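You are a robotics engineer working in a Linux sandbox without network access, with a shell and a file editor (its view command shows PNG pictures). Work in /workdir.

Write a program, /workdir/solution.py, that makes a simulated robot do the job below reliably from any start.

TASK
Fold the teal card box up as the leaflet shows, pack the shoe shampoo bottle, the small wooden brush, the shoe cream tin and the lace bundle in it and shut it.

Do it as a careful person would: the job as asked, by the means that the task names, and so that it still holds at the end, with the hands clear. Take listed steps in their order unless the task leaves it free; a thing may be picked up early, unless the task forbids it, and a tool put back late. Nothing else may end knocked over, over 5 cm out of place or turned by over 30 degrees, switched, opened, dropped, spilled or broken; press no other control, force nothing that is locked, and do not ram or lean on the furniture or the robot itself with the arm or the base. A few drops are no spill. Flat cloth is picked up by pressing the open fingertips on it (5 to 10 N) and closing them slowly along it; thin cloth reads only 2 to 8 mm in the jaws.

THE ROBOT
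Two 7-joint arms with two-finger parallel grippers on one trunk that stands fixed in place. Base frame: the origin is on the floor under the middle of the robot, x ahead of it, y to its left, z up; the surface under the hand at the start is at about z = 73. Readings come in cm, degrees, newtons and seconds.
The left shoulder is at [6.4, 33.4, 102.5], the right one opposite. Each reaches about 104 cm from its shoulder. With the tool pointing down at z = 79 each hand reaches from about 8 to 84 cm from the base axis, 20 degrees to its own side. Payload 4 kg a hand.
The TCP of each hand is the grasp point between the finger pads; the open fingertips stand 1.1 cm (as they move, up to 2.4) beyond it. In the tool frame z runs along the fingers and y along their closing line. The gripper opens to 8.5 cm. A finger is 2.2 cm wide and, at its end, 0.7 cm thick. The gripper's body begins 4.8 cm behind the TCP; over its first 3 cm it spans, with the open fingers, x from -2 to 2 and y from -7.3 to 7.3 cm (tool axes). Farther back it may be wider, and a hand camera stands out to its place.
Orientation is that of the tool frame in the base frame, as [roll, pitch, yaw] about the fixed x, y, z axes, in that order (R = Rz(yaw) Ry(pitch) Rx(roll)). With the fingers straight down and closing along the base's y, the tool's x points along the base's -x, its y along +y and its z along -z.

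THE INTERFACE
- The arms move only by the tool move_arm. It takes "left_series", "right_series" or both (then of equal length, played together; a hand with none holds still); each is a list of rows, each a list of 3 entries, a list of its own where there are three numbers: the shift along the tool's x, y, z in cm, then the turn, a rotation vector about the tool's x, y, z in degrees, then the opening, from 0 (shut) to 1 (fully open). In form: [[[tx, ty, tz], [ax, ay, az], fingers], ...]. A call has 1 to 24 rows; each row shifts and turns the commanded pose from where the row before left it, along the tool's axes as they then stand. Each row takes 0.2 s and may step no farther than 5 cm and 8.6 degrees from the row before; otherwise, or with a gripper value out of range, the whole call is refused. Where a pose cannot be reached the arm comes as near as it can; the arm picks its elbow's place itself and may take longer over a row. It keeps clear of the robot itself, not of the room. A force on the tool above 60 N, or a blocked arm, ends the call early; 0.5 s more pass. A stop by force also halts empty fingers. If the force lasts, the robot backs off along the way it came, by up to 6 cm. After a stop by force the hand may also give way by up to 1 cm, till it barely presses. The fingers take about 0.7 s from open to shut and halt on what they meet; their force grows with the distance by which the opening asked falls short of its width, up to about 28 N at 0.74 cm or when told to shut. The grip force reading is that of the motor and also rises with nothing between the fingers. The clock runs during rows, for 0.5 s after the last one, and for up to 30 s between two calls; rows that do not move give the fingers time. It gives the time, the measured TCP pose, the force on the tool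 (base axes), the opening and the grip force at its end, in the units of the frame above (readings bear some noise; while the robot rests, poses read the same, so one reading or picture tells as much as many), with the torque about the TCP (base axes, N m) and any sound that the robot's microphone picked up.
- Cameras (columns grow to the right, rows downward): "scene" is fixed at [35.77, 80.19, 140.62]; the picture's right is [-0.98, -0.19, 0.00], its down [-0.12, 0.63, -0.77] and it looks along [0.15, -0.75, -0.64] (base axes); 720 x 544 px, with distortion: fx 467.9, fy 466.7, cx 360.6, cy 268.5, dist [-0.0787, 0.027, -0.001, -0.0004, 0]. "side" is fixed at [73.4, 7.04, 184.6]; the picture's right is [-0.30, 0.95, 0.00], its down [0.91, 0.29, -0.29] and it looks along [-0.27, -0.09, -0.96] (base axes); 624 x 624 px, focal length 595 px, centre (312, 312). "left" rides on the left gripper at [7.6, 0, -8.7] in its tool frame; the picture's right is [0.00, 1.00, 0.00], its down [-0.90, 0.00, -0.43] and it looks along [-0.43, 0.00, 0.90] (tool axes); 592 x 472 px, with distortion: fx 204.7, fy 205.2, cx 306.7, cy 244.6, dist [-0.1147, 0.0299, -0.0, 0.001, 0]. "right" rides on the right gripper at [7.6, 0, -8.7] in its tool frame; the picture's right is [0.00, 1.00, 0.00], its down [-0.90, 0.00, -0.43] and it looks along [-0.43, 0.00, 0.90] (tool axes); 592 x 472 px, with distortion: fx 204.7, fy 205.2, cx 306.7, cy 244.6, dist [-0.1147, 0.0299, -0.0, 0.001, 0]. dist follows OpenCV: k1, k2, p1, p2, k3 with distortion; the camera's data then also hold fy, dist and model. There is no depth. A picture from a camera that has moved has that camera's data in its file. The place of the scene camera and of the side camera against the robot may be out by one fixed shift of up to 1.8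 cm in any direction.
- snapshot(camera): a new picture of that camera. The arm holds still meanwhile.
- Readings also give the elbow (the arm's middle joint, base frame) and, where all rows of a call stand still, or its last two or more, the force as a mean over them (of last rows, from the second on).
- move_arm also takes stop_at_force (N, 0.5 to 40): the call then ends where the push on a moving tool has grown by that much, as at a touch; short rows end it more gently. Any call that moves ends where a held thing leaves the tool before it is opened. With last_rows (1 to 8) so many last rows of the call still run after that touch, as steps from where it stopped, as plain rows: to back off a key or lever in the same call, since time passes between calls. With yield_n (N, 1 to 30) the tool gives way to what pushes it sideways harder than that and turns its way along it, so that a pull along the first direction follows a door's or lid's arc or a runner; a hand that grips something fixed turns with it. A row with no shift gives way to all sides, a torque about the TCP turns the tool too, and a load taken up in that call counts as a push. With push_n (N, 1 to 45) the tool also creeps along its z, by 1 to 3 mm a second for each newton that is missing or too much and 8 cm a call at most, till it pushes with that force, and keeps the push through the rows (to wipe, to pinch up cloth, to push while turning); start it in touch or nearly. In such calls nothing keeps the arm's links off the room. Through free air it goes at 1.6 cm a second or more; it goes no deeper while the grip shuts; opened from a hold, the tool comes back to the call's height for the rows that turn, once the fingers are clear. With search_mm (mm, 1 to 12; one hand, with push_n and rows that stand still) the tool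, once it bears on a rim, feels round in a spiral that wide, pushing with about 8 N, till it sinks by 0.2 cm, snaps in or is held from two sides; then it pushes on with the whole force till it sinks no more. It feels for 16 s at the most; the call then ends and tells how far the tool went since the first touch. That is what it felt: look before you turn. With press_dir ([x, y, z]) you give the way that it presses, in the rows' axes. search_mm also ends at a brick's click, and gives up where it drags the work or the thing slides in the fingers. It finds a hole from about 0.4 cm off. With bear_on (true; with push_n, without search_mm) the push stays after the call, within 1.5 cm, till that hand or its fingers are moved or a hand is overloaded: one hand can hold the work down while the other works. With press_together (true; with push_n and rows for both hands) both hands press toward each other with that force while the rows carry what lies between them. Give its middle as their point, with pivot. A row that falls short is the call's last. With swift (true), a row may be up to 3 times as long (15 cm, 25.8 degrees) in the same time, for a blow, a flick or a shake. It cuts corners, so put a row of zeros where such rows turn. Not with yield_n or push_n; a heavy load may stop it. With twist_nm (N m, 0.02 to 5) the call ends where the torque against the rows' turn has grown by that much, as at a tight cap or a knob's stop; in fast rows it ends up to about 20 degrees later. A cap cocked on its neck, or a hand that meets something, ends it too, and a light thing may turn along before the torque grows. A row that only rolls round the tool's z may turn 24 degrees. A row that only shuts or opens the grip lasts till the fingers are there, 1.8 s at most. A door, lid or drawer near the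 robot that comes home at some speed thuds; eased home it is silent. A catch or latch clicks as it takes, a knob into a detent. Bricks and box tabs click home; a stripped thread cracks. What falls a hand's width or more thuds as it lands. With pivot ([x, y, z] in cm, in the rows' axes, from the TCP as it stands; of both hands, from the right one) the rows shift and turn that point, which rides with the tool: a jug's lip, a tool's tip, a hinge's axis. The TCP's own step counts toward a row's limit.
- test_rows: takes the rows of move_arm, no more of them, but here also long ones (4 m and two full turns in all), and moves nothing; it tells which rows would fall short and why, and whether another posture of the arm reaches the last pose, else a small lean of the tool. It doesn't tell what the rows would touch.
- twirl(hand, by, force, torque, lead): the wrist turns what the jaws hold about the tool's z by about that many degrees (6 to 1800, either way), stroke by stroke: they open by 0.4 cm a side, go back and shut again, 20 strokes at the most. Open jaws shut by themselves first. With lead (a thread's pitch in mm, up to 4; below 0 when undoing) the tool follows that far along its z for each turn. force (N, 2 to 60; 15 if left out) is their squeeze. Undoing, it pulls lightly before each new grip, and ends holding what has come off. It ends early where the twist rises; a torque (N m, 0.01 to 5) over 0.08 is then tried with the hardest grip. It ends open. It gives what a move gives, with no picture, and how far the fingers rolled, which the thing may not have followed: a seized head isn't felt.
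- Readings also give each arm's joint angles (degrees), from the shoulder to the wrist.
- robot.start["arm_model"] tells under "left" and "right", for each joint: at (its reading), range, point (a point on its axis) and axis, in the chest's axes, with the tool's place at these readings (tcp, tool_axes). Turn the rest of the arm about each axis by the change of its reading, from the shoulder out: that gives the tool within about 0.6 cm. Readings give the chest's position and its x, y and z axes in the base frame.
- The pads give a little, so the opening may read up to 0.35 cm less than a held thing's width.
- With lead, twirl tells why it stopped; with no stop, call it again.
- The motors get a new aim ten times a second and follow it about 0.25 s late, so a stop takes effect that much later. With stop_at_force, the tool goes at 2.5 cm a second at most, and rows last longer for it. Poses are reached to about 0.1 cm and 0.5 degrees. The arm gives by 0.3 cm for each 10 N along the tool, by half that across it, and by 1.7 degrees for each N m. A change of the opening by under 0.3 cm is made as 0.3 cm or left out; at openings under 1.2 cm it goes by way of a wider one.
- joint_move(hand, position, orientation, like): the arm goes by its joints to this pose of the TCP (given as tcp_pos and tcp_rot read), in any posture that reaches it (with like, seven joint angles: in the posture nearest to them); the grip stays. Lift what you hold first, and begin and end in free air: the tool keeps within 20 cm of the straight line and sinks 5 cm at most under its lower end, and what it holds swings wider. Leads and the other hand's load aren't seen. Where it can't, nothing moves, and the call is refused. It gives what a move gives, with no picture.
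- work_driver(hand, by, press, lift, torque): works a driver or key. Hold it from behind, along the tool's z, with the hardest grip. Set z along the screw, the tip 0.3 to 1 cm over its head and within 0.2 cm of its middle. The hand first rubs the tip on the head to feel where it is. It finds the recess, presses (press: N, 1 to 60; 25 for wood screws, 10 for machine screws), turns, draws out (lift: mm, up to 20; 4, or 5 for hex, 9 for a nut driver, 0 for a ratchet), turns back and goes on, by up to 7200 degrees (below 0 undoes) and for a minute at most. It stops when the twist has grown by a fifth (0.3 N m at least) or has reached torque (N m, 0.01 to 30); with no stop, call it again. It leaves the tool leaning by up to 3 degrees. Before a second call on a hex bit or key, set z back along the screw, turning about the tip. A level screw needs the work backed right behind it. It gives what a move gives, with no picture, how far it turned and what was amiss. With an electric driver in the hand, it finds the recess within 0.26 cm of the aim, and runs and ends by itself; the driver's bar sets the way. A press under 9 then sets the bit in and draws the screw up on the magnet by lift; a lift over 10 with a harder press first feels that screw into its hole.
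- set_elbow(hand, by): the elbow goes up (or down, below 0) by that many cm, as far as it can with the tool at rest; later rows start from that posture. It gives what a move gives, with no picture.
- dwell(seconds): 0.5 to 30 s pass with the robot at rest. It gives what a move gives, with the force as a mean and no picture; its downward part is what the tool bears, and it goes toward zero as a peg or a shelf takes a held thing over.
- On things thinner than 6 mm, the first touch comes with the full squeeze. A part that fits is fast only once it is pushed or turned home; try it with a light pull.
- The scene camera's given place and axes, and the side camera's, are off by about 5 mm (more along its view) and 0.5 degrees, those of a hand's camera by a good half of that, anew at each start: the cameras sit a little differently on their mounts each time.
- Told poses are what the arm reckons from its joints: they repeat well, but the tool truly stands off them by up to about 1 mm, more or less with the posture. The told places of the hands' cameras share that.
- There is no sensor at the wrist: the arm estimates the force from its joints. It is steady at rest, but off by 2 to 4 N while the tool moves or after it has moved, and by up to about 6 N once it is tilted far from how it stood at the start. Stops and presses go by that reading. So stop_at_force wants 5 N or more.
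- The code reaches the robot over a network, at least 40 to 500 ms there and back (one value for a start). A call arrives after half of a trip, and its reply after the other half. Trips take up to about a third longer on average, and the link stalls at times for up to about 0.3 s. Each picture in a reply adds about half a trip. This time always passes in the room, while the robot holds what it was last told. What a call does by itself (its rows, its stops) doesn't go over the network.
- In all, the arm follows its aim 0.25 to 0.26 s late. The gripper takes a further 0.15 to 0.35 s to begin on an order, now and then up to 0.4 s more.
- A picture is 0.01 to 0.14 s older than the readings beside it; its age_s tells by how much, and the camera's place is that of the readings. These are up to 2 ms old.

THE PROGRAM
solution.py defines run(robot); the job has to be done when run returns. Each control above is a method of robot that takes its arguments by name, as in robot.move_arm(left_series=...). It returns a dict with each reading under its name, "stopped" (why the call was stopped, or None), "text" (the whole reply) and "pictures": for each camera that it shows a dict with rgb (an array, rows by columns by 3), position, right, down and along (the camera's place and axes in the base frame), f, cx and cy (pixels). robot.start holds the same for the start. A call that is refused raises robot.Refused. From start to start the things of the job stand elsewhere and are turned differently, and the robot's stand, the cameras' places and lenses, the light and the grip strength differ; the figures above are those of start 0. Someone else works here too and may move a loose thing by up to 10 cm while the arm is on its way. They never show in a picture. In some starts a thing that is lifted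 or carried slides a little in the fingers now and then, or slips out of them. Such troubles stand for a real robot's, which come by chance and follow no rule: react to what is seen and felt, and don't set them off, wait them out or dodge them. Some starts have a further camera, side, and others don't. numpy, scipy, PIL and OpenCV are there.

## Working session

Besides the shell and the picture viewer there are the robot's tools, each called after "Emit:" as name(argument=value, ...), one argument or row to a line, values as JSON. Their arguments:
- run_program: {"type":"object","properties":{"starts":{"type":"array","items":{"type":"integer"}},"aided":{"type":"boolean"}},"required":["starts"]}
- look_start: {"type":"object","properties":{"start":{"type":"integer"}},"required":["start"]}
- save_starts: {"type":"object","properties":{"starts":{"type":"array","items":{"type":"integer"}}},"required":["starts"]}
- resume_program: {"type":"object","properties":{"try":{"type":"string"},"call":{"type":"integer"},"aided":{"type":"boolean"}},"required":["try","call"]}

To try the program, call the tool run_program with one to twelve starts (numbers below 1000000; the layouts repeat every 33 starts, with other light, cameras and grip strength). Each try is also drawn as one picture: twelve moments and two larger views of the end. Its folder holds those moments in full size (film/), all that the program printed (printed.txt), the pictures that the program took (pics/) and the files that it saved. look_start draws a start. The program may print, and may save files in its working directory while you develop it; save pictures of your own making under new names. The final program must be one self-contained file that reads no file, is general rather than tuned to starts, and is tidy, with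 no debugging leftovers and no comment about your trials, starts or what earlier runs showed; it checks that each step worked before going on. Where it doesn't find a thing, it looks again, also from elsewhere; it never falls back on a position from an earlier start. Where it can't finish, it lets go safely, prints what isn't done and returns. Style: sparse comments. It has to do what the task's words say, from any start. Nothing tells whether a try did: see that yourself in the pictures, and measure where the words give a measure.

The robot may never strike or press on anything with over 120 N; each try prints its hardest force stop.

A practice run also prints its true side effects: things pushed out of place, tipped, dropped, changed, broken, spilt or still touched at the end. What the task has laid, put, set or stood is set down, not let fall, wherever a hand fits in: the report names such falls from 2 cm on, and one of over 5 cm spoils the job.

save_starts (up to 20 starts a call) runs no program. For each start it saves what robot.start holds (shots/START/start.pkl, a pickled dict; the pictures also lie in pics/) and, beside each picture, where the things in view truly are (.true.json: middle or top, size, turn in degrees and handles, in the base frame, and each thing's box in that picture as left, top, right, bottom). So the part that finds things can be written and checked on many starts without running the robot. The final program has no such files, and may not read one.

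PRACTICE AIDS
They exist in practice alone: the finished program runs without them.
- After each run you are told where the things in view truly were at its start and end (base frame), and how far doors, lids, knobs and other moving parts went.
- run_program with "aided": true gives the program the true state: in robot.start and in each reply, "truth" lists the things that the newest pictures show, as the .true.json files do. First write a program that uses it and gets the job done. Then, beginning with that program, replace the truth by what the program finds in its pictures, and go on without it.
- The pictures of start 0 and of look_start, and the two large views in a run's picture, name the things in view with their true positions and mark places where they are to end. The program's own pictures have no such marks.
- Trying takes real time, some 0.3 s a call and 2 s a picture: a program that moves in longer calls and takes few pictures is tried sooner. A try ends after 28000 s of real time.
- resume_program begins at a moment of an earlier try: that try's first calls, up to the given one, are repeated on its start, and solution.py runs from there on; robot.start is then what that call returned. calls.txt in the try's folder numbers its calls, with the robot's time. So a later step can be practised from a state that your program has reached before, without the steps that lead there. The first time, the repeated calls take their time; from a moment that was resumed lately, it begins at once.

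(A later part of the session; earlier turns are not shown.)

```bash
cd /workdir; sed -n 985,1573p solution.py | head -c 29500
```

```text
LENGTH = {'side': 5.8, 'wing': 5.1, 'inner': 6.05, 'flap': 5.3}
# The folds of the rolled front wall when it is let go, without and with its tabs in their slots.
SPRUNG = {'front': 52.0, 'top': 28.0, 'inner': 72.0}
LOCKED = {'front': 90.0, 'top': 84.0, 'inner': 96.0,
          **dict.fromkeys([('side', 1), ('side', -1), ('ear', 1, -1), ('ear', -1, -1)], 89.0)}


def curl(wall, inner, along, out=0.0):
    """A point of the inner wall in the front crease's axes, with both walls at these slopes."""
    middle = (wall + inner) / 2
    return (5.81 * cos(wall) + 0.68 * cos(middle) + along * cos(inner) + out * sin(inner),
            0.15 + 5.81 * sin(wall) + 0.68 * sin(middle) + along * sin(inner) - out * cos(inner))


class Folder(Bench):
    """The steps of the leaflet."""

    def drag(self, _):
        """Moves the flat blank toward its place under two fingertips, which slip a little as they go."""
        arms = self.arms
        goal = self.work_place()
        self.holding = None
        spots = dict(zip(HANDS if self.lid_left() else HANDS[::-1], (26, -18)))

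        def strokes():
            box, out = self.box, {}
            far = max(np.linalg.norm(goal.point(0, y, 0) - box.point(0, y, 0)) for y in spots.values())
            part = min(1, 13 / far)
            aim = Frame(*(box.origin + (goal.origin - box.origin) * part)[:2], box.yaw + wrap(goal.yaw - box.yaw) * part)
            for hand, y in spots.items():
                while box.point(0, y, 0)[0] < self.edge + 3 and abs(y) > 8:
                    y *= 0.9
                shift = aim.point(0, y, 0) - box.point(0, y, 0)
                start = box.point(0, y, 0) - box.axes[:, 0] * 0.3 * (shift @ box.axes[:, 0])
                ends = start, np.maximum(start + shift * 1.45, (self.edge + 3, -100, 0))
                lean = math.degrees(math.asin(np.clip((max(distance(hand, p) for p in ends) - 67) / 33.4, 0, 0.75)))
                out[hand] = [pressing(p, bearing(hand, start) + 180, lean, bearing(hand, start)) for p in ends]
            return out, int(4 + far * part * 1.2)

        self.approach(lambda: {hand: s[0].raised(9) for hand, s in strokes()[0].items()}, HANDS, 9, anywhere=True)
        if self.in_place():
            return
        lines, count = strokes()
        arms.move({hand: [start.raised(1.2)] for hand, (start, _) in lines.items()})
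        arms.move({hand: [start.raised(-0.1)] for hand, (start, _) in lines.items()}, speed=3, settle=1)
        arms.move({hand: [start.toward(end, (i + 1) / count).raised(-0.1) for i in range(count)]
                   for hand, (start, end) in lines.items()}, settle=1)
        arms.move({hand: [arms.aim[hand].raised(10)] for hand in HANDS}, settle=1)
        shifts = [(end.tip - start.tip) / 1.45 for start, end in lines.values()]
        ends = [self.box.point(0, y, 0) + shift for y, shift in zip(spots.values(), shifts)]
        along = ends[0] - ends[1]
        middle = (18 * ends[0] + 26 * ends[1]) / 44
        self.box = self.box.moved(*middle[:2], math.degrees(math.atan2(along[1], along[0])) - 90)
        self.look(*HANDS)

    def pry(self, hand, crease, length, y, heading, count):
        """Lifts a flat panel a little, by the friction of a finger pushed against its cut edge."""
        arms = self.arms

        def at(r, z):
            return crease.pose((r + 0.55, y, z), heading, (2, 0))

        inward = cos(crease.yaw - bearing(hand, crease.origin))
        deeper, outside = 0.08 * (count % 2), length + 0.7 + 0.5 * (count // 2)
        arms.go(hand, at(outside, 0.8), settle=1)
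        # A push toward the robot makes the arm rise, so the finger is sent deeper to keep it on the table.
        rise = max(inward, 0)
        arms.go(hand, at(outside, -0.2 - 0.15 * rise - deeper), speed=3)
        push, z = 1.9, min(-0.1, -0.15 - 0.45 * inward) - deeper
        arms.go(hand, at(length, -0.12 - 0.28 * rise - deeper), at(length - push, z - 0.3 * rise), speed=2)
        z += 0.5
        arms.go(hand, at(length - push, z), speed=0.6, settle=1)
        for _ in range(2):
            miss = 18 - arms.force(hand) @ crease.axes[:, 0]
            if miss < 2:
                break
            if miss > 12:
                raise Trouble('the finger slipped over the edge of the card')
            push += 0.12 * miss
            z -= 0.022 * inward * miss
            arms.go(hand, at(length - push, z), speed=2, settle=1)
        arms.go(hand, *[at(length * cos(t) - push, z + (length - 0.5) * (sin(t) - sin(3))) for t in range(5, 39, 3)])
        if arms.force(hand) @ crease.axes[:, 0] < 6:
            raise Trouble('the card slipped off the finger')
        arms.go(hand, at(length + 1.2, 3.5), speed=8)

    def stand(self, hand, name, y, heading, count):
        """Stands a flat panel of the held blank up, and ends with it pinched."""
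        arms = self.arms
        length = LENGTH[name if isinstance(name, str) else name[0]]

        def crease():
            return self.box.at(0, -15.3, -90) if name == 'inner' else self.box.crease(name)

        def at(r, z, width=6.5, lean=5):
            return crease().pose((r - width / 2, y, z + width / 2 * sin(lean)), heading, (lean, 0), width)

        if self.box.folds[name] < 20:
            self.look(hand)
            self.pry(hand, crease(), length, y, heading, count)
            self.box.folds[name] = 14.0
        arms.go(hand, at(length + 1.0, 9), settle=3)
        self.look(hand)
        scale = length / 5.8
        arms.go(hand, at(length + 1.0, 3))
        arms.go(hand, at(length + 1.0, 0.2), speed=10)
        arms.go(hand, *[at(r * scale, z * scale) for r, z in
                        ((4.7, 0.2), (4.5, 1.0), (4.2, 1.7), (3.8, 2.3), (3.2, 2.8), (2.4, 3.1))], speed=2.5)
        arms.go(hand, at(1.0, 3.5 * scale, 3, 0), at(0.15, 3.6 * scale, 0, 0), speed=3, settle=3)
        if not 0.12 < arms.width(hand) < 0.8:
            raise Trouble('the card is not between the fingers')
        self.box.folds[name] = 45.0

    def bend_over(self, hand, name, y, heading, top, seconds):
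        """Creases a panel well past upright, since card springs back."""
        arms = self.arms
        crease, length = self.box.crease(name), LENGTH[name[0]]
        radius = length - 0.9

        def at(r, z):
            return crease.pose((r - 1.25, y, z), heading, width=2.5)

        def bent(angle):
            return at(radius * cos(angle) + 0.15 * sin(angle), 0.15 + radius * sin(angle) - 0.15 * cos(angle))

        # The fingers open late: moving on at once would drag the card along.
        arms.go(hand, arms.aim[hand].but(width=2.5), settle=3)
        arms.go(hand, at(0.6, length * 0.62), speed=8)
        arms.go(hand, *map(bent, [*range(90, top, 6), top]), settle=1)
        extra = 0
        for _ in range(3):
            lag = arms.actual(hand).tip[2] - bent(top).tip[2]
            if lag < 0.25:
                break
            extra = min(extra + lag * 0.7, 1.0)
            arms.go(hand, bent(top).raised(-extra), settle=4)
        arms.go(hand, bent(top).raised(-0.4 * extra))
        arms.wait(seconds)
        arms.go(hand, *map(bent, range(top, 90, -10)), at(1.25, radius), at(1.25, 10))
        self.box.folds[name] = top * 0.58

    def fold_up(self, name, count):
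        """Folds a side or a lid wing up with the left hand while the right one holds the blank down."""
        arms = self.arms
        kind, side = name
        sign = math.copysign(1, self.box.crease(name).axes[1, 1])
        pry_y, bend_y, hold_y, lean, top = (1, 1, -1, 35, 154) if kind == 'side' else (0, 2.5, -2, 38, 162)

        def held():
            return pressing(self.box.crease(name).point(-abs(PANELS[name].hinge[0]), hold_y * sign, 0), -90, lean, -90)

        def hover(r, z):
            return self.box.crease(name).pose((r, pry_y * sign, z), 90 * sign)

        self.approach(lambda: {'left': hover(LENGTH[kind] + 1.2, 10), 'right': held().raised(12)}, ['left'])
        self.hold('right', held(), 37, self.box.crease(name).yaw)
        self.stand('left', name, pry_y * sign, 90 * sign, count)
        more = 6 if name in self.bent else 0
        self.bend_over('left', name, bend_y * sign, 90 * sign, top + more, 5 + more)
        self.bent.add(name)
        lifted = arms.aim['right'].raised(13)
        arms.move({'right': [lifted, lifted.but(tip=lifted.tip - (0, 6, 0))], 'left': [hover(0, 15), hover(-2, 15)]}, settle=1)
        ears = [('ear', side, end) for end in (1, -1) if kind == 'side']
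        self.box.folds.update(dict.fromkeys(ears, -22.0))
        self.look('left', unsure=[name, *ears])

    def fold_ear(self, name, _):
        arms = self.arms
        _, side, end = name
        slope = min(self.box.folds['side', side], 90)
        up = np.array([side * cos(slope), 0, sin(slope)])
        inward = np.array([-side * sin(slope), 0, cos(slope)])
        away = bearing('left', self.box.point(side * 10, end * 9, 0))
        heading = min((90, 270), key=lambda d: abs(wrap(self.box.yaw + d + side * end * 69 - away)))
        begin = float(np.clip(self.box.folds[name], -30, 90))

        def at(angle, width, height=3.2):
            point = np.array([side * 10.15, end * 8.82, 0.15]) + up * height + 4.3 * (
                cos(angle) * np.array([0, end, 0]) + sin(angle) * inward)
            return self.box.pose(point, heading + side * end * angle, (side * (90 - slope), 0), width)

        def held():
            return pressing(self.box.point(-side * 6, -19 if self.lid_left() else 19, 0), -90, 35, -90)

        if self.holding == side:
            self.approach(lambda: {'left': at(begin, 6, 10.5)}, ['left'])
        else:
            self.approach(lambda: {'left': at(begin, 6, 10.5), 'right': held().raised(11)}, ['left'])
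            self.hold('right', held(), 15)
            self.look('left')
        self.holding = None
        arms.go('left', at(begin, 6))
        arms.go('left', at(begin, 0), speed=2, settle=4)
        if not 0.12 < arms.width('left') < 0.8:
            raise Trouble('the ear is not between the fingers')
        arms.go('left', *[at(angle, 0) for angle in np.linspace(begin, 150, math.ceil((150 - begin) / 6) + 1)[1:]], settle=1)
        arms.wait(4.5)
        arms.go('left', *[at(angle, 0) for angle in range(144, 83, -6)])
        arms.go('left', at(84, 3), settle=3)
        arms.go('left', at(84, 3, 11), settle=1)
        self.box.folds[name] = 84.0
        self.look('left', unsure=[name])
        self.holding = side

    def roll_front(self, count):
        """Raises the front wall, rolls the inner wall over the ears and presses its tabs home."""
        arms = self.arms
        hand = 'right' if self.lid_left() else 'left'
        holder = OTHER[hand]
        sign = 1 if self.lid_left() else -1
        heading = 90 * sign

        def held():
            return pressing(self.box.point(0, 3, 0), self.box.yaw + 90, 35, self.box.yaw + 90 - heading)

        def at(r, z, width, lean=0):
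            return self.box.crease('front').pose(
                (r - width / 2 * cos(lean), 0, z + width / 2 * sin(lean)), heading, (lean, 0), width)

        self.holding = None
        if self.box.folds['front'] < 75:
            arms.clicks = 0
        flat = self.box.folds['front'] < 20
        self.approach(lambda: {hand: at(13.4, 10 if flat else 14, 0), holder: held().raised(13)}, [hand], self.clearance())
        if hand == 'left':
            arms.swing_elbow(hand, -48, -22)
        self.hold(holder, held(), 30)
        if flat:
            self.stand(hand, 'inner', 0, heading, count)
            arms.go(hand, *[at(*curl(wall, 90, 3.3), 0) for wall in range(5, 51, 5)], speed=5)
            arms.go(hand, at(*curl(50, 90, 3.3, 0.15), 2), settle=2)
            arms.go(hand, *[at(*curl(wall, inner, 4.2, 0.15), 2)
                            for wall, inner in ((60, 112), (75, 131), (90, 149), (90, 165), (88, 182))], speed=4)
            arms.go(hand, at(-3.5, 9, 2), at(1, 10, 2), at(3, 13, 2), speed=8)
            self.box.folds.update({'front': 45.0, 'top': 2.0, 'inner': 41.0})
        arms.go(hand, at(11.5, 11, 5.5, 20), at(11.5, 9, 5.5, 45), at(11.5, 4.9, 5.5, 45))
        arms.go(hand, *[at(*place) for place in (
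            (7, 4.9, 5.5, 45), (3.9, 4.9, 5.5, 45), (2, 4.5, 5.5, 45), (0.3, 4.1, 5.5, 45), (0.15, 4.1, 5.0, 30),
            (0.15, 4.1, 4.5, 15), (0.15, 3.9, 4.0, 0))], speed=3, settle=1)
        for z, width in ((2.4, 3.5), (1.7, 2.2), (1.7, 1.2)):
            arms.go(hand, at(0.15, z, width), speed=3, settle=1)
        self.box.folds.update(SPRUNG)
        crease = self.box.crease('front')
        for spread in range(15, -6, -1):
            cage = crease.pose((-0.45, 2 * sign, 1.9), heading, (0, spread * sign), 1.5)
            if cage.stretch(hand) < STRETCHED - 0.5:
                break
        arms.go(hand, crease.pose((-0.45, 0, 1.9), heading, width=1.5), cage, speed=3, settle=2)
        ridge = crease.pose((-0.38 - 0.2 * (count % 2), -5 * sign, 6.1), heading, (-20, (spread - 35) * sign))
        arms.go(holder, arms.aim[holder].raised(10), ridge.raised(4))
        self.hold(holder, ridge, 34, crease.yaw)
        for width in (1.2, 0, 1.3) * 3:
            if arms.clicks < 2:
                arms.go(hand, cage.but(width=width), settle=5)
        arms.go(holder, ridge.raised(4), ridge.above(self.clearance()), self.rest(holder).above(self.clearance()))
        arms.go(hand, cage.but(width=6.5), settle=4)
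        arms.go(hand, cage.but(width=6.5, lean=(0, 0)).raised(8), at(-3, 15, 0), settle=1)
        if arms.clicks < 2:
            raise Trouble('the tabs did not both click home')
        self.box.folds.update(LOCKED)
        self.look(hand, unsure=['front'])

    def turn_box(self, _):
        """Brings the box beside the tray. To turn it round, its lid is lifted and swung past the robot."""
        goal = self.work_place()
        route = [(*goal.origin[:2], 0, 0)]
        if abs(wrap(self.box.yaw)) > 40:
            x = min(self.edge + 19, 55.5)
            y = max(SHOULDER['left'][1] - math.sqrt(68 ** 2 - (x + 11.7) ** 2), self.tray_side(x - 15, x + 15) + 19, 4)
            swing = [(x, y, yaw, 15) for yaw in (135, 90, 45) if yaw < self.box.yaw % 360 - 10]
            route = [(*self.box.origin[:2], self.box.yaw, 15), *swing, (goal.origin[0], y, 15, 15), *route]
        self.arms.travel({'right': self.rest('right').but(tip=(self.edge + 4, -30, TABLE + 22))}, settle=0)
        self.slide('front', route)

    def watch(self):
        """Where the left hand waits over the open lid, with the box in its picture."""
        return self.box.pose((-7, 30, 27), 0, width=FULL)

    def raise_lid(self, count):
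        """Stands the lid's flap up and, by it, raises the back wall and the lid."""
        arms = self.arms

        def held(y, lean):
            return pressing(self.box.point(0, y, 0), -90, lean, -90)

        def at(back, width, along=3.3):
            slope = 90 + min(max(back - 45, 0), 28)
            tip = 23.1 * cos(back) + along * cos(slope), 0, 0.15 + 23.1 * sin(back) + along * sin(slope)
            return self.box.crease('back').pose(tip, -90, (90 - slope, 0), width)

        self.approach(lambda: {'left': self.box.crease('flap').pose((6.5, 0, 10), -90), 'right': held(23.5, 38).raised(13)},
                      ['left'], self.clearance())
        self.hold('right', held(23.5, 38), 32)
        self.stand('left', 'flap', 0, -90, count)
        arms.go('right', arms.aim['right'].raised(13), held(1, 30).raised(12))
        self.hold('right', held(1, 30), 25)
        arms.go('left', *[at(back, 0) for back in range(4, 93, 4)], speed=8)
        arms.wait(5)
        arms.go('left', *[at(back, 0) for back in range(88, 47, -4)], speed=8)
        arms.go('left', at(48, 5), settle=3)
        arms.go('left', at(48, 5, 10))
        self.box.folds.update({'back': 34.0, 'flap': 46.0})
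        arms.move({'right': [arms.aim['right'].raised(13), overlook(self.box.point(14, 6, 0), 90, 17)],
                   'left': [arms.aim['left'].raised(4), self.watch()]}, settle=1)
        self.look(*HANDS, ranges={'front': (54, 90), 'back': (0, 60), 'lid': (0, 36), 'flap': (0, 90)})

    def put_in_place(self):
        if self.latched:
            self.attempt('move the box beside the tray', self.turn_box, self.in_place)
        elif self.box.folds['front'] < 20:
            self.attempt('lay the blank straight', self.drag, self.in_place, tries=10)

    def step(self, what, action, done, ranges, exact=False):
        """Attempts a step, and first brings the box back whenever it has strayed."""
        def act(count):
            if not self.in_place(0 if exact and count else SLACK):
                self.put_in_place()
            action(count)

        self.attempt(what, act, done, ranges, 6)

    def lock_front(self):
        self.latched = False
        self.step('lock the front wall', self.roll_front, lambda: self.box.folds['front'] > 82 and self.arms.clicks >= 2,
                  {'front': (0, 90), 'inner': (0, 120)})
        self.latched = True
        self.box.folds.update(LOCKED)
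        self.put_in_place()

    def fold(self):
        """The leaflet's steps up to the open box."""
        def angle(name):
            return self.box.folds[name]

        near = -1 if self.lid_left() else 1
        self.put_in_place()
        for name in (('side', near), ('side', -near)):
            self.step('fold a side up', partial(self.fold_up, name), lambda: angle(name) > 82, {name: (0, 96)}, True)
        for name in [('ear', side, end) for side in (near, -near) for end in (1, -1)]:
            self.step('fold an ear in', partial(self.fold_ear, name), lambda: angle(name) > 70, {name: (-36, 96)})
        self.lock_front()
        for name in (('wing', -1), ('wing', 1)):
            self.step('fold a lid wing up', partial(self.fold_up, name), lambda: angle(name) > 88, {name: (0, 108)}, True)
        self.step('raise the lid', self.raise_lid, lambda: angle('back') > 15, {'back': (0, 60), 'flap': (0, 96)})
        # The rising back wall can lever the front wall's tabs out.
        if angle('front') < 70:
            self.box.folds.update(SPRUNG)
            self.lock_front()
        self.box.folds.update(LOCKED)


class Packer(Folder):
    """Packing the goods and shutting the lid."""

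    def within(self, point):
        return (abs(self.box.local(point)[:2]) < (10, 9)).all()

    def on_tray(self, point):
        return (abs(self.tray.local(point)[:2]) < (13.75, 6.25)).all()

    def base(self, point):
        """The height of the surface under a point."""
        if self.on_tray(point):
            return 0.4
        return CARD if self.within(point) else 0.0

    def spot(self, goods, near, radius, empty=()):
        """Notes where the right hand's camera sees these goods. One that has been handled may have tumbled."""
        view = self.view('right')
        for good in goods:
            others = [*empty, *(place for name, place in self.goods.items() if place and name != good.name)]
            expected = self.on_tray(near) and good.name not in self.handled
            place = find_good(view, good, others, near, radius, self.base(near), self.edge, expected)
            if not place and good.name in self.handled:
                place = find_lump(view, self.box, self.tray, others, near, radius, self.edge)
            self.goods[good.name] = place

    def seek(self, good, empty):
        """Looks for a good on the tray, in the box and on the table round them, but not at places known to be empty."""
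        tray, box = self.tray.origin, self.box.origin
        places = [(tray, self.tray.yaw + 90), (box, 90)]
        places += [(middle + (x, 0, 0), 0) for middle in ((tray + box) / 2, tray, box) for x in (0, -14, 14)]
        self.goods = {other.name: self.goods[other.name] for other in GOODS if self.packed(other)}
        for point, heading in places:
            self.arms.travel({'right': overlook(point, self.outward(point, heading), 21)}, 14)
            missing = [other for other in GOODS if other is not good and not self.goods.get(other.name)]
            self.spot([*missing, good], point, 24, empty)
            if self.goods[good.name]:
                return
        raise Trouble(f'the {good.name} is nowhere to be seen')

    def outward(self, point, heading):
        """This heading or its opposite, whichever points away from the right shoulder or, in doubt, needs less turning."""
        away = bearing('right', point)
        away += 0.1 * wrap(self.arms.aim['right'].heading - away)
        return away + wrap(2 * (heading - away)) / 2

    def packed(self, good):
        place = self.goods.get(good.name)
        return bool(place) and all((abs(self.box.local(place.point(end * (place.length / 2 - 0.8), 0, 0))[:2]) < (9.3, 8.2)).all()
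                                   for end in (1, -1))

    def make_room(self):
        """Draws the box away from the tray, and so from whatever lies or leans against its front wall."""
        self.arms.travel({'right': self.rest('right')}, self.clearance(), settle=0)
        self.slide(('side', -1), [(*self.work_place().point(0, 8, 0)[:2], 0, 0)])
        self.goods = {}
        self.count_packed(GOODS)

    def pick(self, good):
        """Grips a good across its width, and never the box's wall with it. Gives the hand's pose."""
        arms = self.arms

        def grip(z):
            place = self.goods[good.name]
            heading = bearing('right', place.origin) if place.round else self.outward(place.origin, place.yaw)
            tip = place.point(0, 0, self.base(place.origin) + 0.7 + z)
            pose = Pose(tip, heading, width=min(place.width + 1.5, FULL)).reachable('right')
            across = way(heading + 90)
            if self.within(tip + across * pose.width / 2) != self.within(tip - across * pose.width / 2):
                pose = pose.above(6.6)
            return pose.raised(0.9 * sin(abs(pose.lean @ across[:2])))

        empty = []
        for _ in range(5):
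            if not self.goods.get(good.name):
                self.seek(good, empty)
            before, hover = self.goods[good.name], grip(10)
            arms.travel({'right': hover.but(tip=hover.tip - way(hover.heading) * 3)}, 11)
            self.spot([good], before.origin, 13)
            if not self.goods[good.name]:
                empty.append(before)
            elif np.linalg.norm(self.goods[good.name].origin - before.origin) < 2:
                if abs(wrap(grip(10).heading - hover.heading)) < 20:
                    break
        else:
            raise Trouble(f'the {good.name} does not stay in place')
        self.handled.add(good.name)
        tumbled = self.goods[good.name].tumbled
        arms.go('right', grip(6), grip(6 if tumbled else 2.4), settle=1)
        with suppress(Trouble):
            arms.go('right', grip(0), stop_at_force=14)
        arms.go('right', arms.aim['right'].but(width=(good.height if tumbled else good.width) - 0.8), settle=4)
        if not self.grips() or arms.width('right') > good.width + (1.3 if tumbled else 0.5):
            raise Trouble(f'the {good.name} is not between the fingers')
        self.goods[good.name] = None
        return arms.aim['right']

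    def grips(self):
        return self.arms.width('right') > self.arms.aim['right'].width + 0.25

    def set_down(self, pose):
        """Lowers the good in the fingers until it touches, at about this pose, and lets go."""
        arms = self.arms
        arms.go('right', pose.raised(1.4), speed=10, settle=1)
        with suppress(Trouble):
            arms.go('right', pose.raised(-0.3), stop_at_force=8)
        arms.loaded = False
        down = arms.actual('right').but(width=arms.width('right') + 1)
        arms.go('right', down.raised(0.1), settle=3)
        arms.go('right', down.but(tip=down.tip - down.axes()[:, 2] * 8))

    def pack(self, good, count):
        arms = self.arms

        def over(z):
            x, y = good.place
            z += CARD + 0.7 * cos(good.lean) + good.width / 2 * sin(abs(good.lean))
            return self.box.pose((x + 0.7 * sin(good.lean), y, z), 90, (good.lean, home.lean @ way(home.heading)[:2]), home.width)

        if count == 2:
            self.make_room()
        arms.travel({'left': self.watch()}, 27, settle=0)
        home = self.pick(good)
        arms.loaded = True
        try:
            arms.go('right', home.raised(2), speed=10)
            arms.go('right', home.above(9), over(7.8), settle=1)
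            if not self.grips():
                raise Trouble(f'the {good.name} slipped out of the fingers')
            if self.look('left') > 0.3:
                self.approach(lambda: {'right': over(7.8)}, ['left'], 9, anywhere=True)
            self.set_down(over(0))
        except Trouble:
            if arms.loaded and self.grips():
                arms.go('right', arms.aim['right'].above(10), home.above(10))
                self.set_down(home)
            raise
        self.count_packed([good])

    def count_packed(self, goods):
        self.arms.travel({'right': overlook(self.box.point(0, -1, 0), self.box.yaw + 90, 15)}, 9)
        self.spot(goods, self.box.origin, 14)

    def front_finger(self, r, z, lean):
        return self.box.crease('front').pose((r + 1.1 * cos(lean), 0, z - 1.1 * sin(lean)), 0, (lean, 0))

    def crease_lid(self):
        """With one finger, pushes the back wall upright and bends the lid over the box."""
        arms, crease = self.arms, self.box.crease('back')

        def at(r, z):
            return crease.pose((r + 1.1, 0, z), 0)

        def lid(angle, along):
            return at(0.15 * cos(angle) - along * sin(angle), 5.96 + along * cos(angle) + 0.15 * sin(angle))

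        arms.go('left', at(23.5, 24), at(23.5, 7))
        arms.go('left', *[at(23.1 * cos(back) + 0.15, 23.1 * sin(back) - 2.5) for back in range(25, 91, 5)],
                *[lid(angle, 14.6 - angle / 15) for angle in range(5, 61, 5)], speed=8)
        arms.wait(3)
        arms.go('left', *[lid(angle, 11) for angle in range(50, -1, -10)], at(12, 19), speed=8)
        self.box.folds.update({'back': 45.0, 'lid': 30.0})

    def shut(self, _):
        """The open left hand brings the lid down while a right finger steers the flap behind the front wall."""
        arms, finger = self.arms, self.front_finger

        def jaws(r, z, lean):
            return self.box.crease('back').pose((r - 4 * cos(lean), 0, z + 4 * sin(lean)), -90, (lean, 0), 8)

        arms.travel({'left': self.watch().above(self.clearance() + 2)}, self.clearance() + 2, settle=0)
        self.approach(lambda: {'right': finger(2, 13, 45)}, HANDS, 13)
        arms.go('right', finger(2, 5, 45), finger(0.2, 5, 45))
        arms.go('left', self.box.crease('back').pose((21, 0, self.clearance() + 6), 0))
        behind = 14
        if self.box.folds['lid'] < 15:
            self.crease_lid()
        else:
            behind = max(behind, self.box.crease('back').local(self.box.points('border'))[:, 0].max() + 7)
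            arms.go('left', *[self.box.crease('back').pose((behind + 5, 0, z), 0) for z in (self.clearance() + 2, 19)])
        arms.go('left', jaws(behind, 12, 40), jaws(behind - 1, 5.5, 60))
        arms.go('left', jaws(4, 5.5, 60), jaws(1.5, 4.5, 60), jaws(0.15, 3.5, 55), jaws(0.15, 3.5, 43), speed=5, settle=1)
        self.box.folds.update({'back': 88.0, 'lid': 62.0})
        arms.go('right', finger(5, 5, 45), finger(6, 9, 8))
        arms.go('right', finger(2.3, 9.2, 8), finger(1.2, 8.3, 8), finger(0, 7.2, 8), finger(-1.3, 6.9, 8), speed=3, settle=1)
        for lean in (37, 31, 27):
            arms.go('left', jaws(0.15, 3.5, lean), speed=3, settle=1)
        arms.go('right', finger(3, 7.5, 8), speed=4)
        arms.go('left', jaws(0.15, 3.5, 24), speed=3, settle=1)
        arms.go('left', jaws(2, 9, 24), jaws(6, 16, 24))
        arms.go('right', finger(3, 12, 0), finger(-4, 12, 0))
        arms.go('right', finger(-4, 5.9, 0), speed=2.5, settle=1, stop_at_force=20)
        arms.wait(4)
        arms.go('right', finger(-4, 7, 0), speed=2)
        self.box.folds.update({'back': 88.0, 'lid': 91.0, 'flap': 88.0})
        self.check_lid()

    def check_lid(self):
        """Looks at the lid from both sides, once it has had time to spring back."""
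        self.arms.travel({'left': overlook(self.box.point(-14, 0, 0), -90, 22),
                          'right': overlook(self.box.point(14, -1, 0), 90, 22)}, 22)
        self.arms.wait(3)
        self.look(*HANDS, ranges={'lid': (30, 96), 'back': (36, 90)})

    def is_shut(self):
        return self.box.folds['back'] > 80 and self.box.folds['back'] + self.box.folds['lid'] > 174

    def fill(self):
        for _ in range(3):
            for good in GOODS:
                self.attempt(f'pack the {good.name}', partial(self.pack, good), partial(self.packed, good), tries=5)
            self.count_packed(GOODS)
            if all(map(self.packed, GOODS)):
                return
        raise Trouble('could not keep all goods in the box')

    def close(self):
        self.step('shut the lid', self.shut, self.is_shut, {'back': (12, 90), 'lid': (0, 96), 'flap': (20, 100)})

    def leave(self):
        self.withdraw()
        with suppress(Trouble):
            self.arms.travel({hand: self.rest(hand).above(30) for hand in HANDS}, 30)


def run(robot):
    job = Packer(robot)
    left = {'find the blank and the tray': job.survey, 'fold the box up': job.fold,
            'pack the goods': job.fill, 'shut the lid': job.close}
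    try:
        for 
```

```bash
cd /workdir; tail -14 solution.py; md5sum solution.py; for s in 277 278; do echo "== $s"; ls runs/092_start$s; grep -n -i -B2 -A3 "blocked\|left the tool\|thud" runs/092_start$s/calls.txt | cut -c1-230 | tail -30; done; ls runs/092_start278/pics | grep png | tail -32 | tr '\n' ' '
```

```text
def run(robot):
    job = Packer(robot)
    left = {'find the blank and the tray': job.survey, 'fold the box up': job.fold,
            'pack the goods': job.fill, 'shut the lid': job.close}
    try:
        for name, stage in list(left.items()):
            stage()
            del left[name]
    except (Trouble, robot.Refused) as trouble:
        print(f'Stopped: {trouble}. Not done: {", ".join(left)}.')
    finally:
        job.leave()
bc7bb8aaf0c2bf8486020e5007c85271  solution.py
== 277
calls.txt
film
film.png
pics
printed.txt
solution.py
== 278
calls.txt
film
film.png
pics
printed.txt
solution.py
283_left.png 285_left.png 289_left.png 297_left.png 316_left.png 317_right.png 320_right.png 322_right.png 329_left.png 335_right.png 338_right.png 345_left.png 351_right.png 354_right.png 360_left.png 368_left.png 370_left.png 373_left.png 375_left.png 379_right.png 381_right.png 383_right.png 390_left.png 396_right.png 399_right.png 405_left.png 412_right.png 414_right.png 418_left.png 419_right.png 447_left.png 448_right.png 
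```

```bash
cd /workdir; head -3 runs/092_start278/calls.txt | cut -c1-200; cat > /tmp/t.py <<'E'
import cv2, numpy as np
d='runs/092_start278/pics/'
n=['354_right','360_left','368_left','373_left','379_right','381_right','383_right','390_left','396_right']
a=[]
for k in n:
    im=cv2.resize(cv2.imread(d+k+'.png')[:360],(444,270)); cv2.putText(im,k,(4,18),0,0.6,(0,255,255),2); a.append(im)
cv2.imwrite('/tmp/l.png',np.vstack([np.hstack(a[i:i+3]) for i in (0,3,6)]))
E
python3 /tmp/t.py
```

```text
1 9.1 s move_arm
2 11.0 s move_arm
3 11.3 s snapshot
```

View /tmp/l.png

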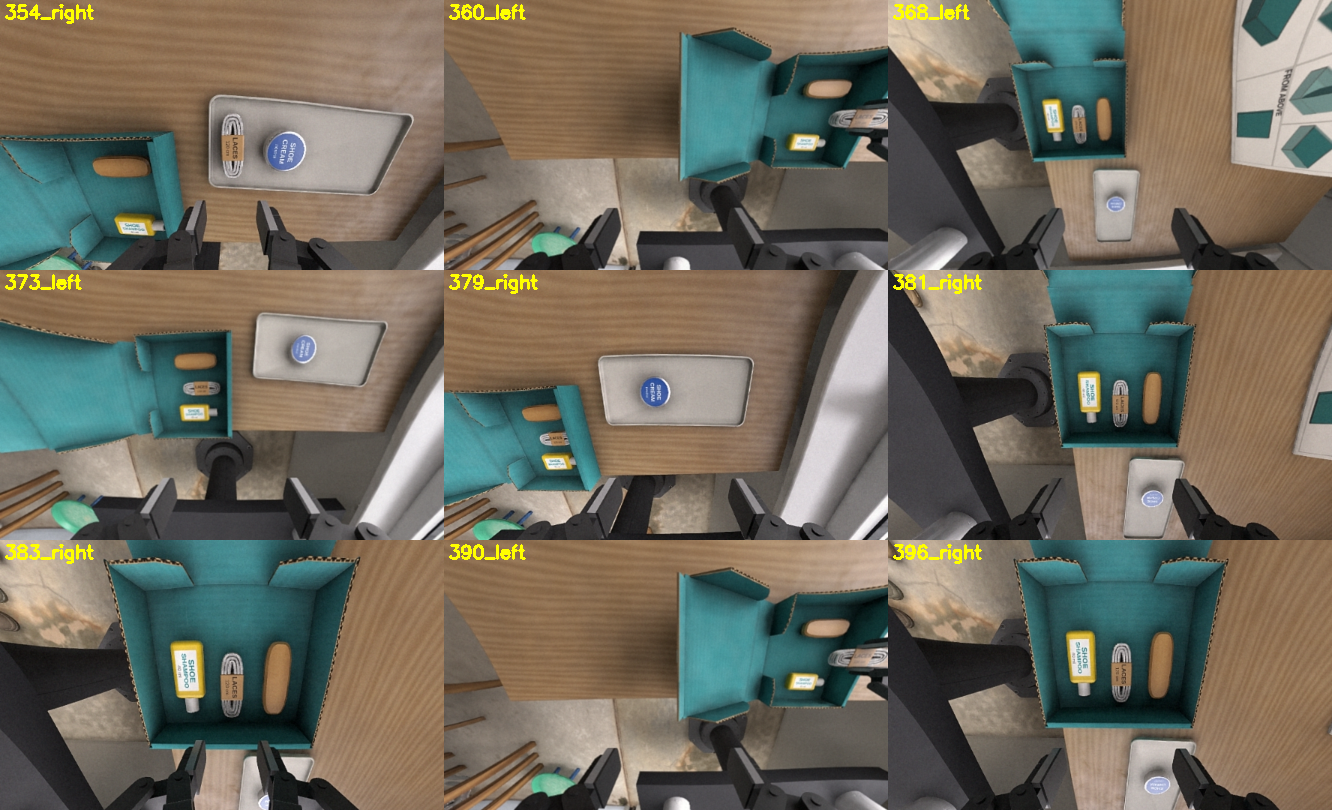

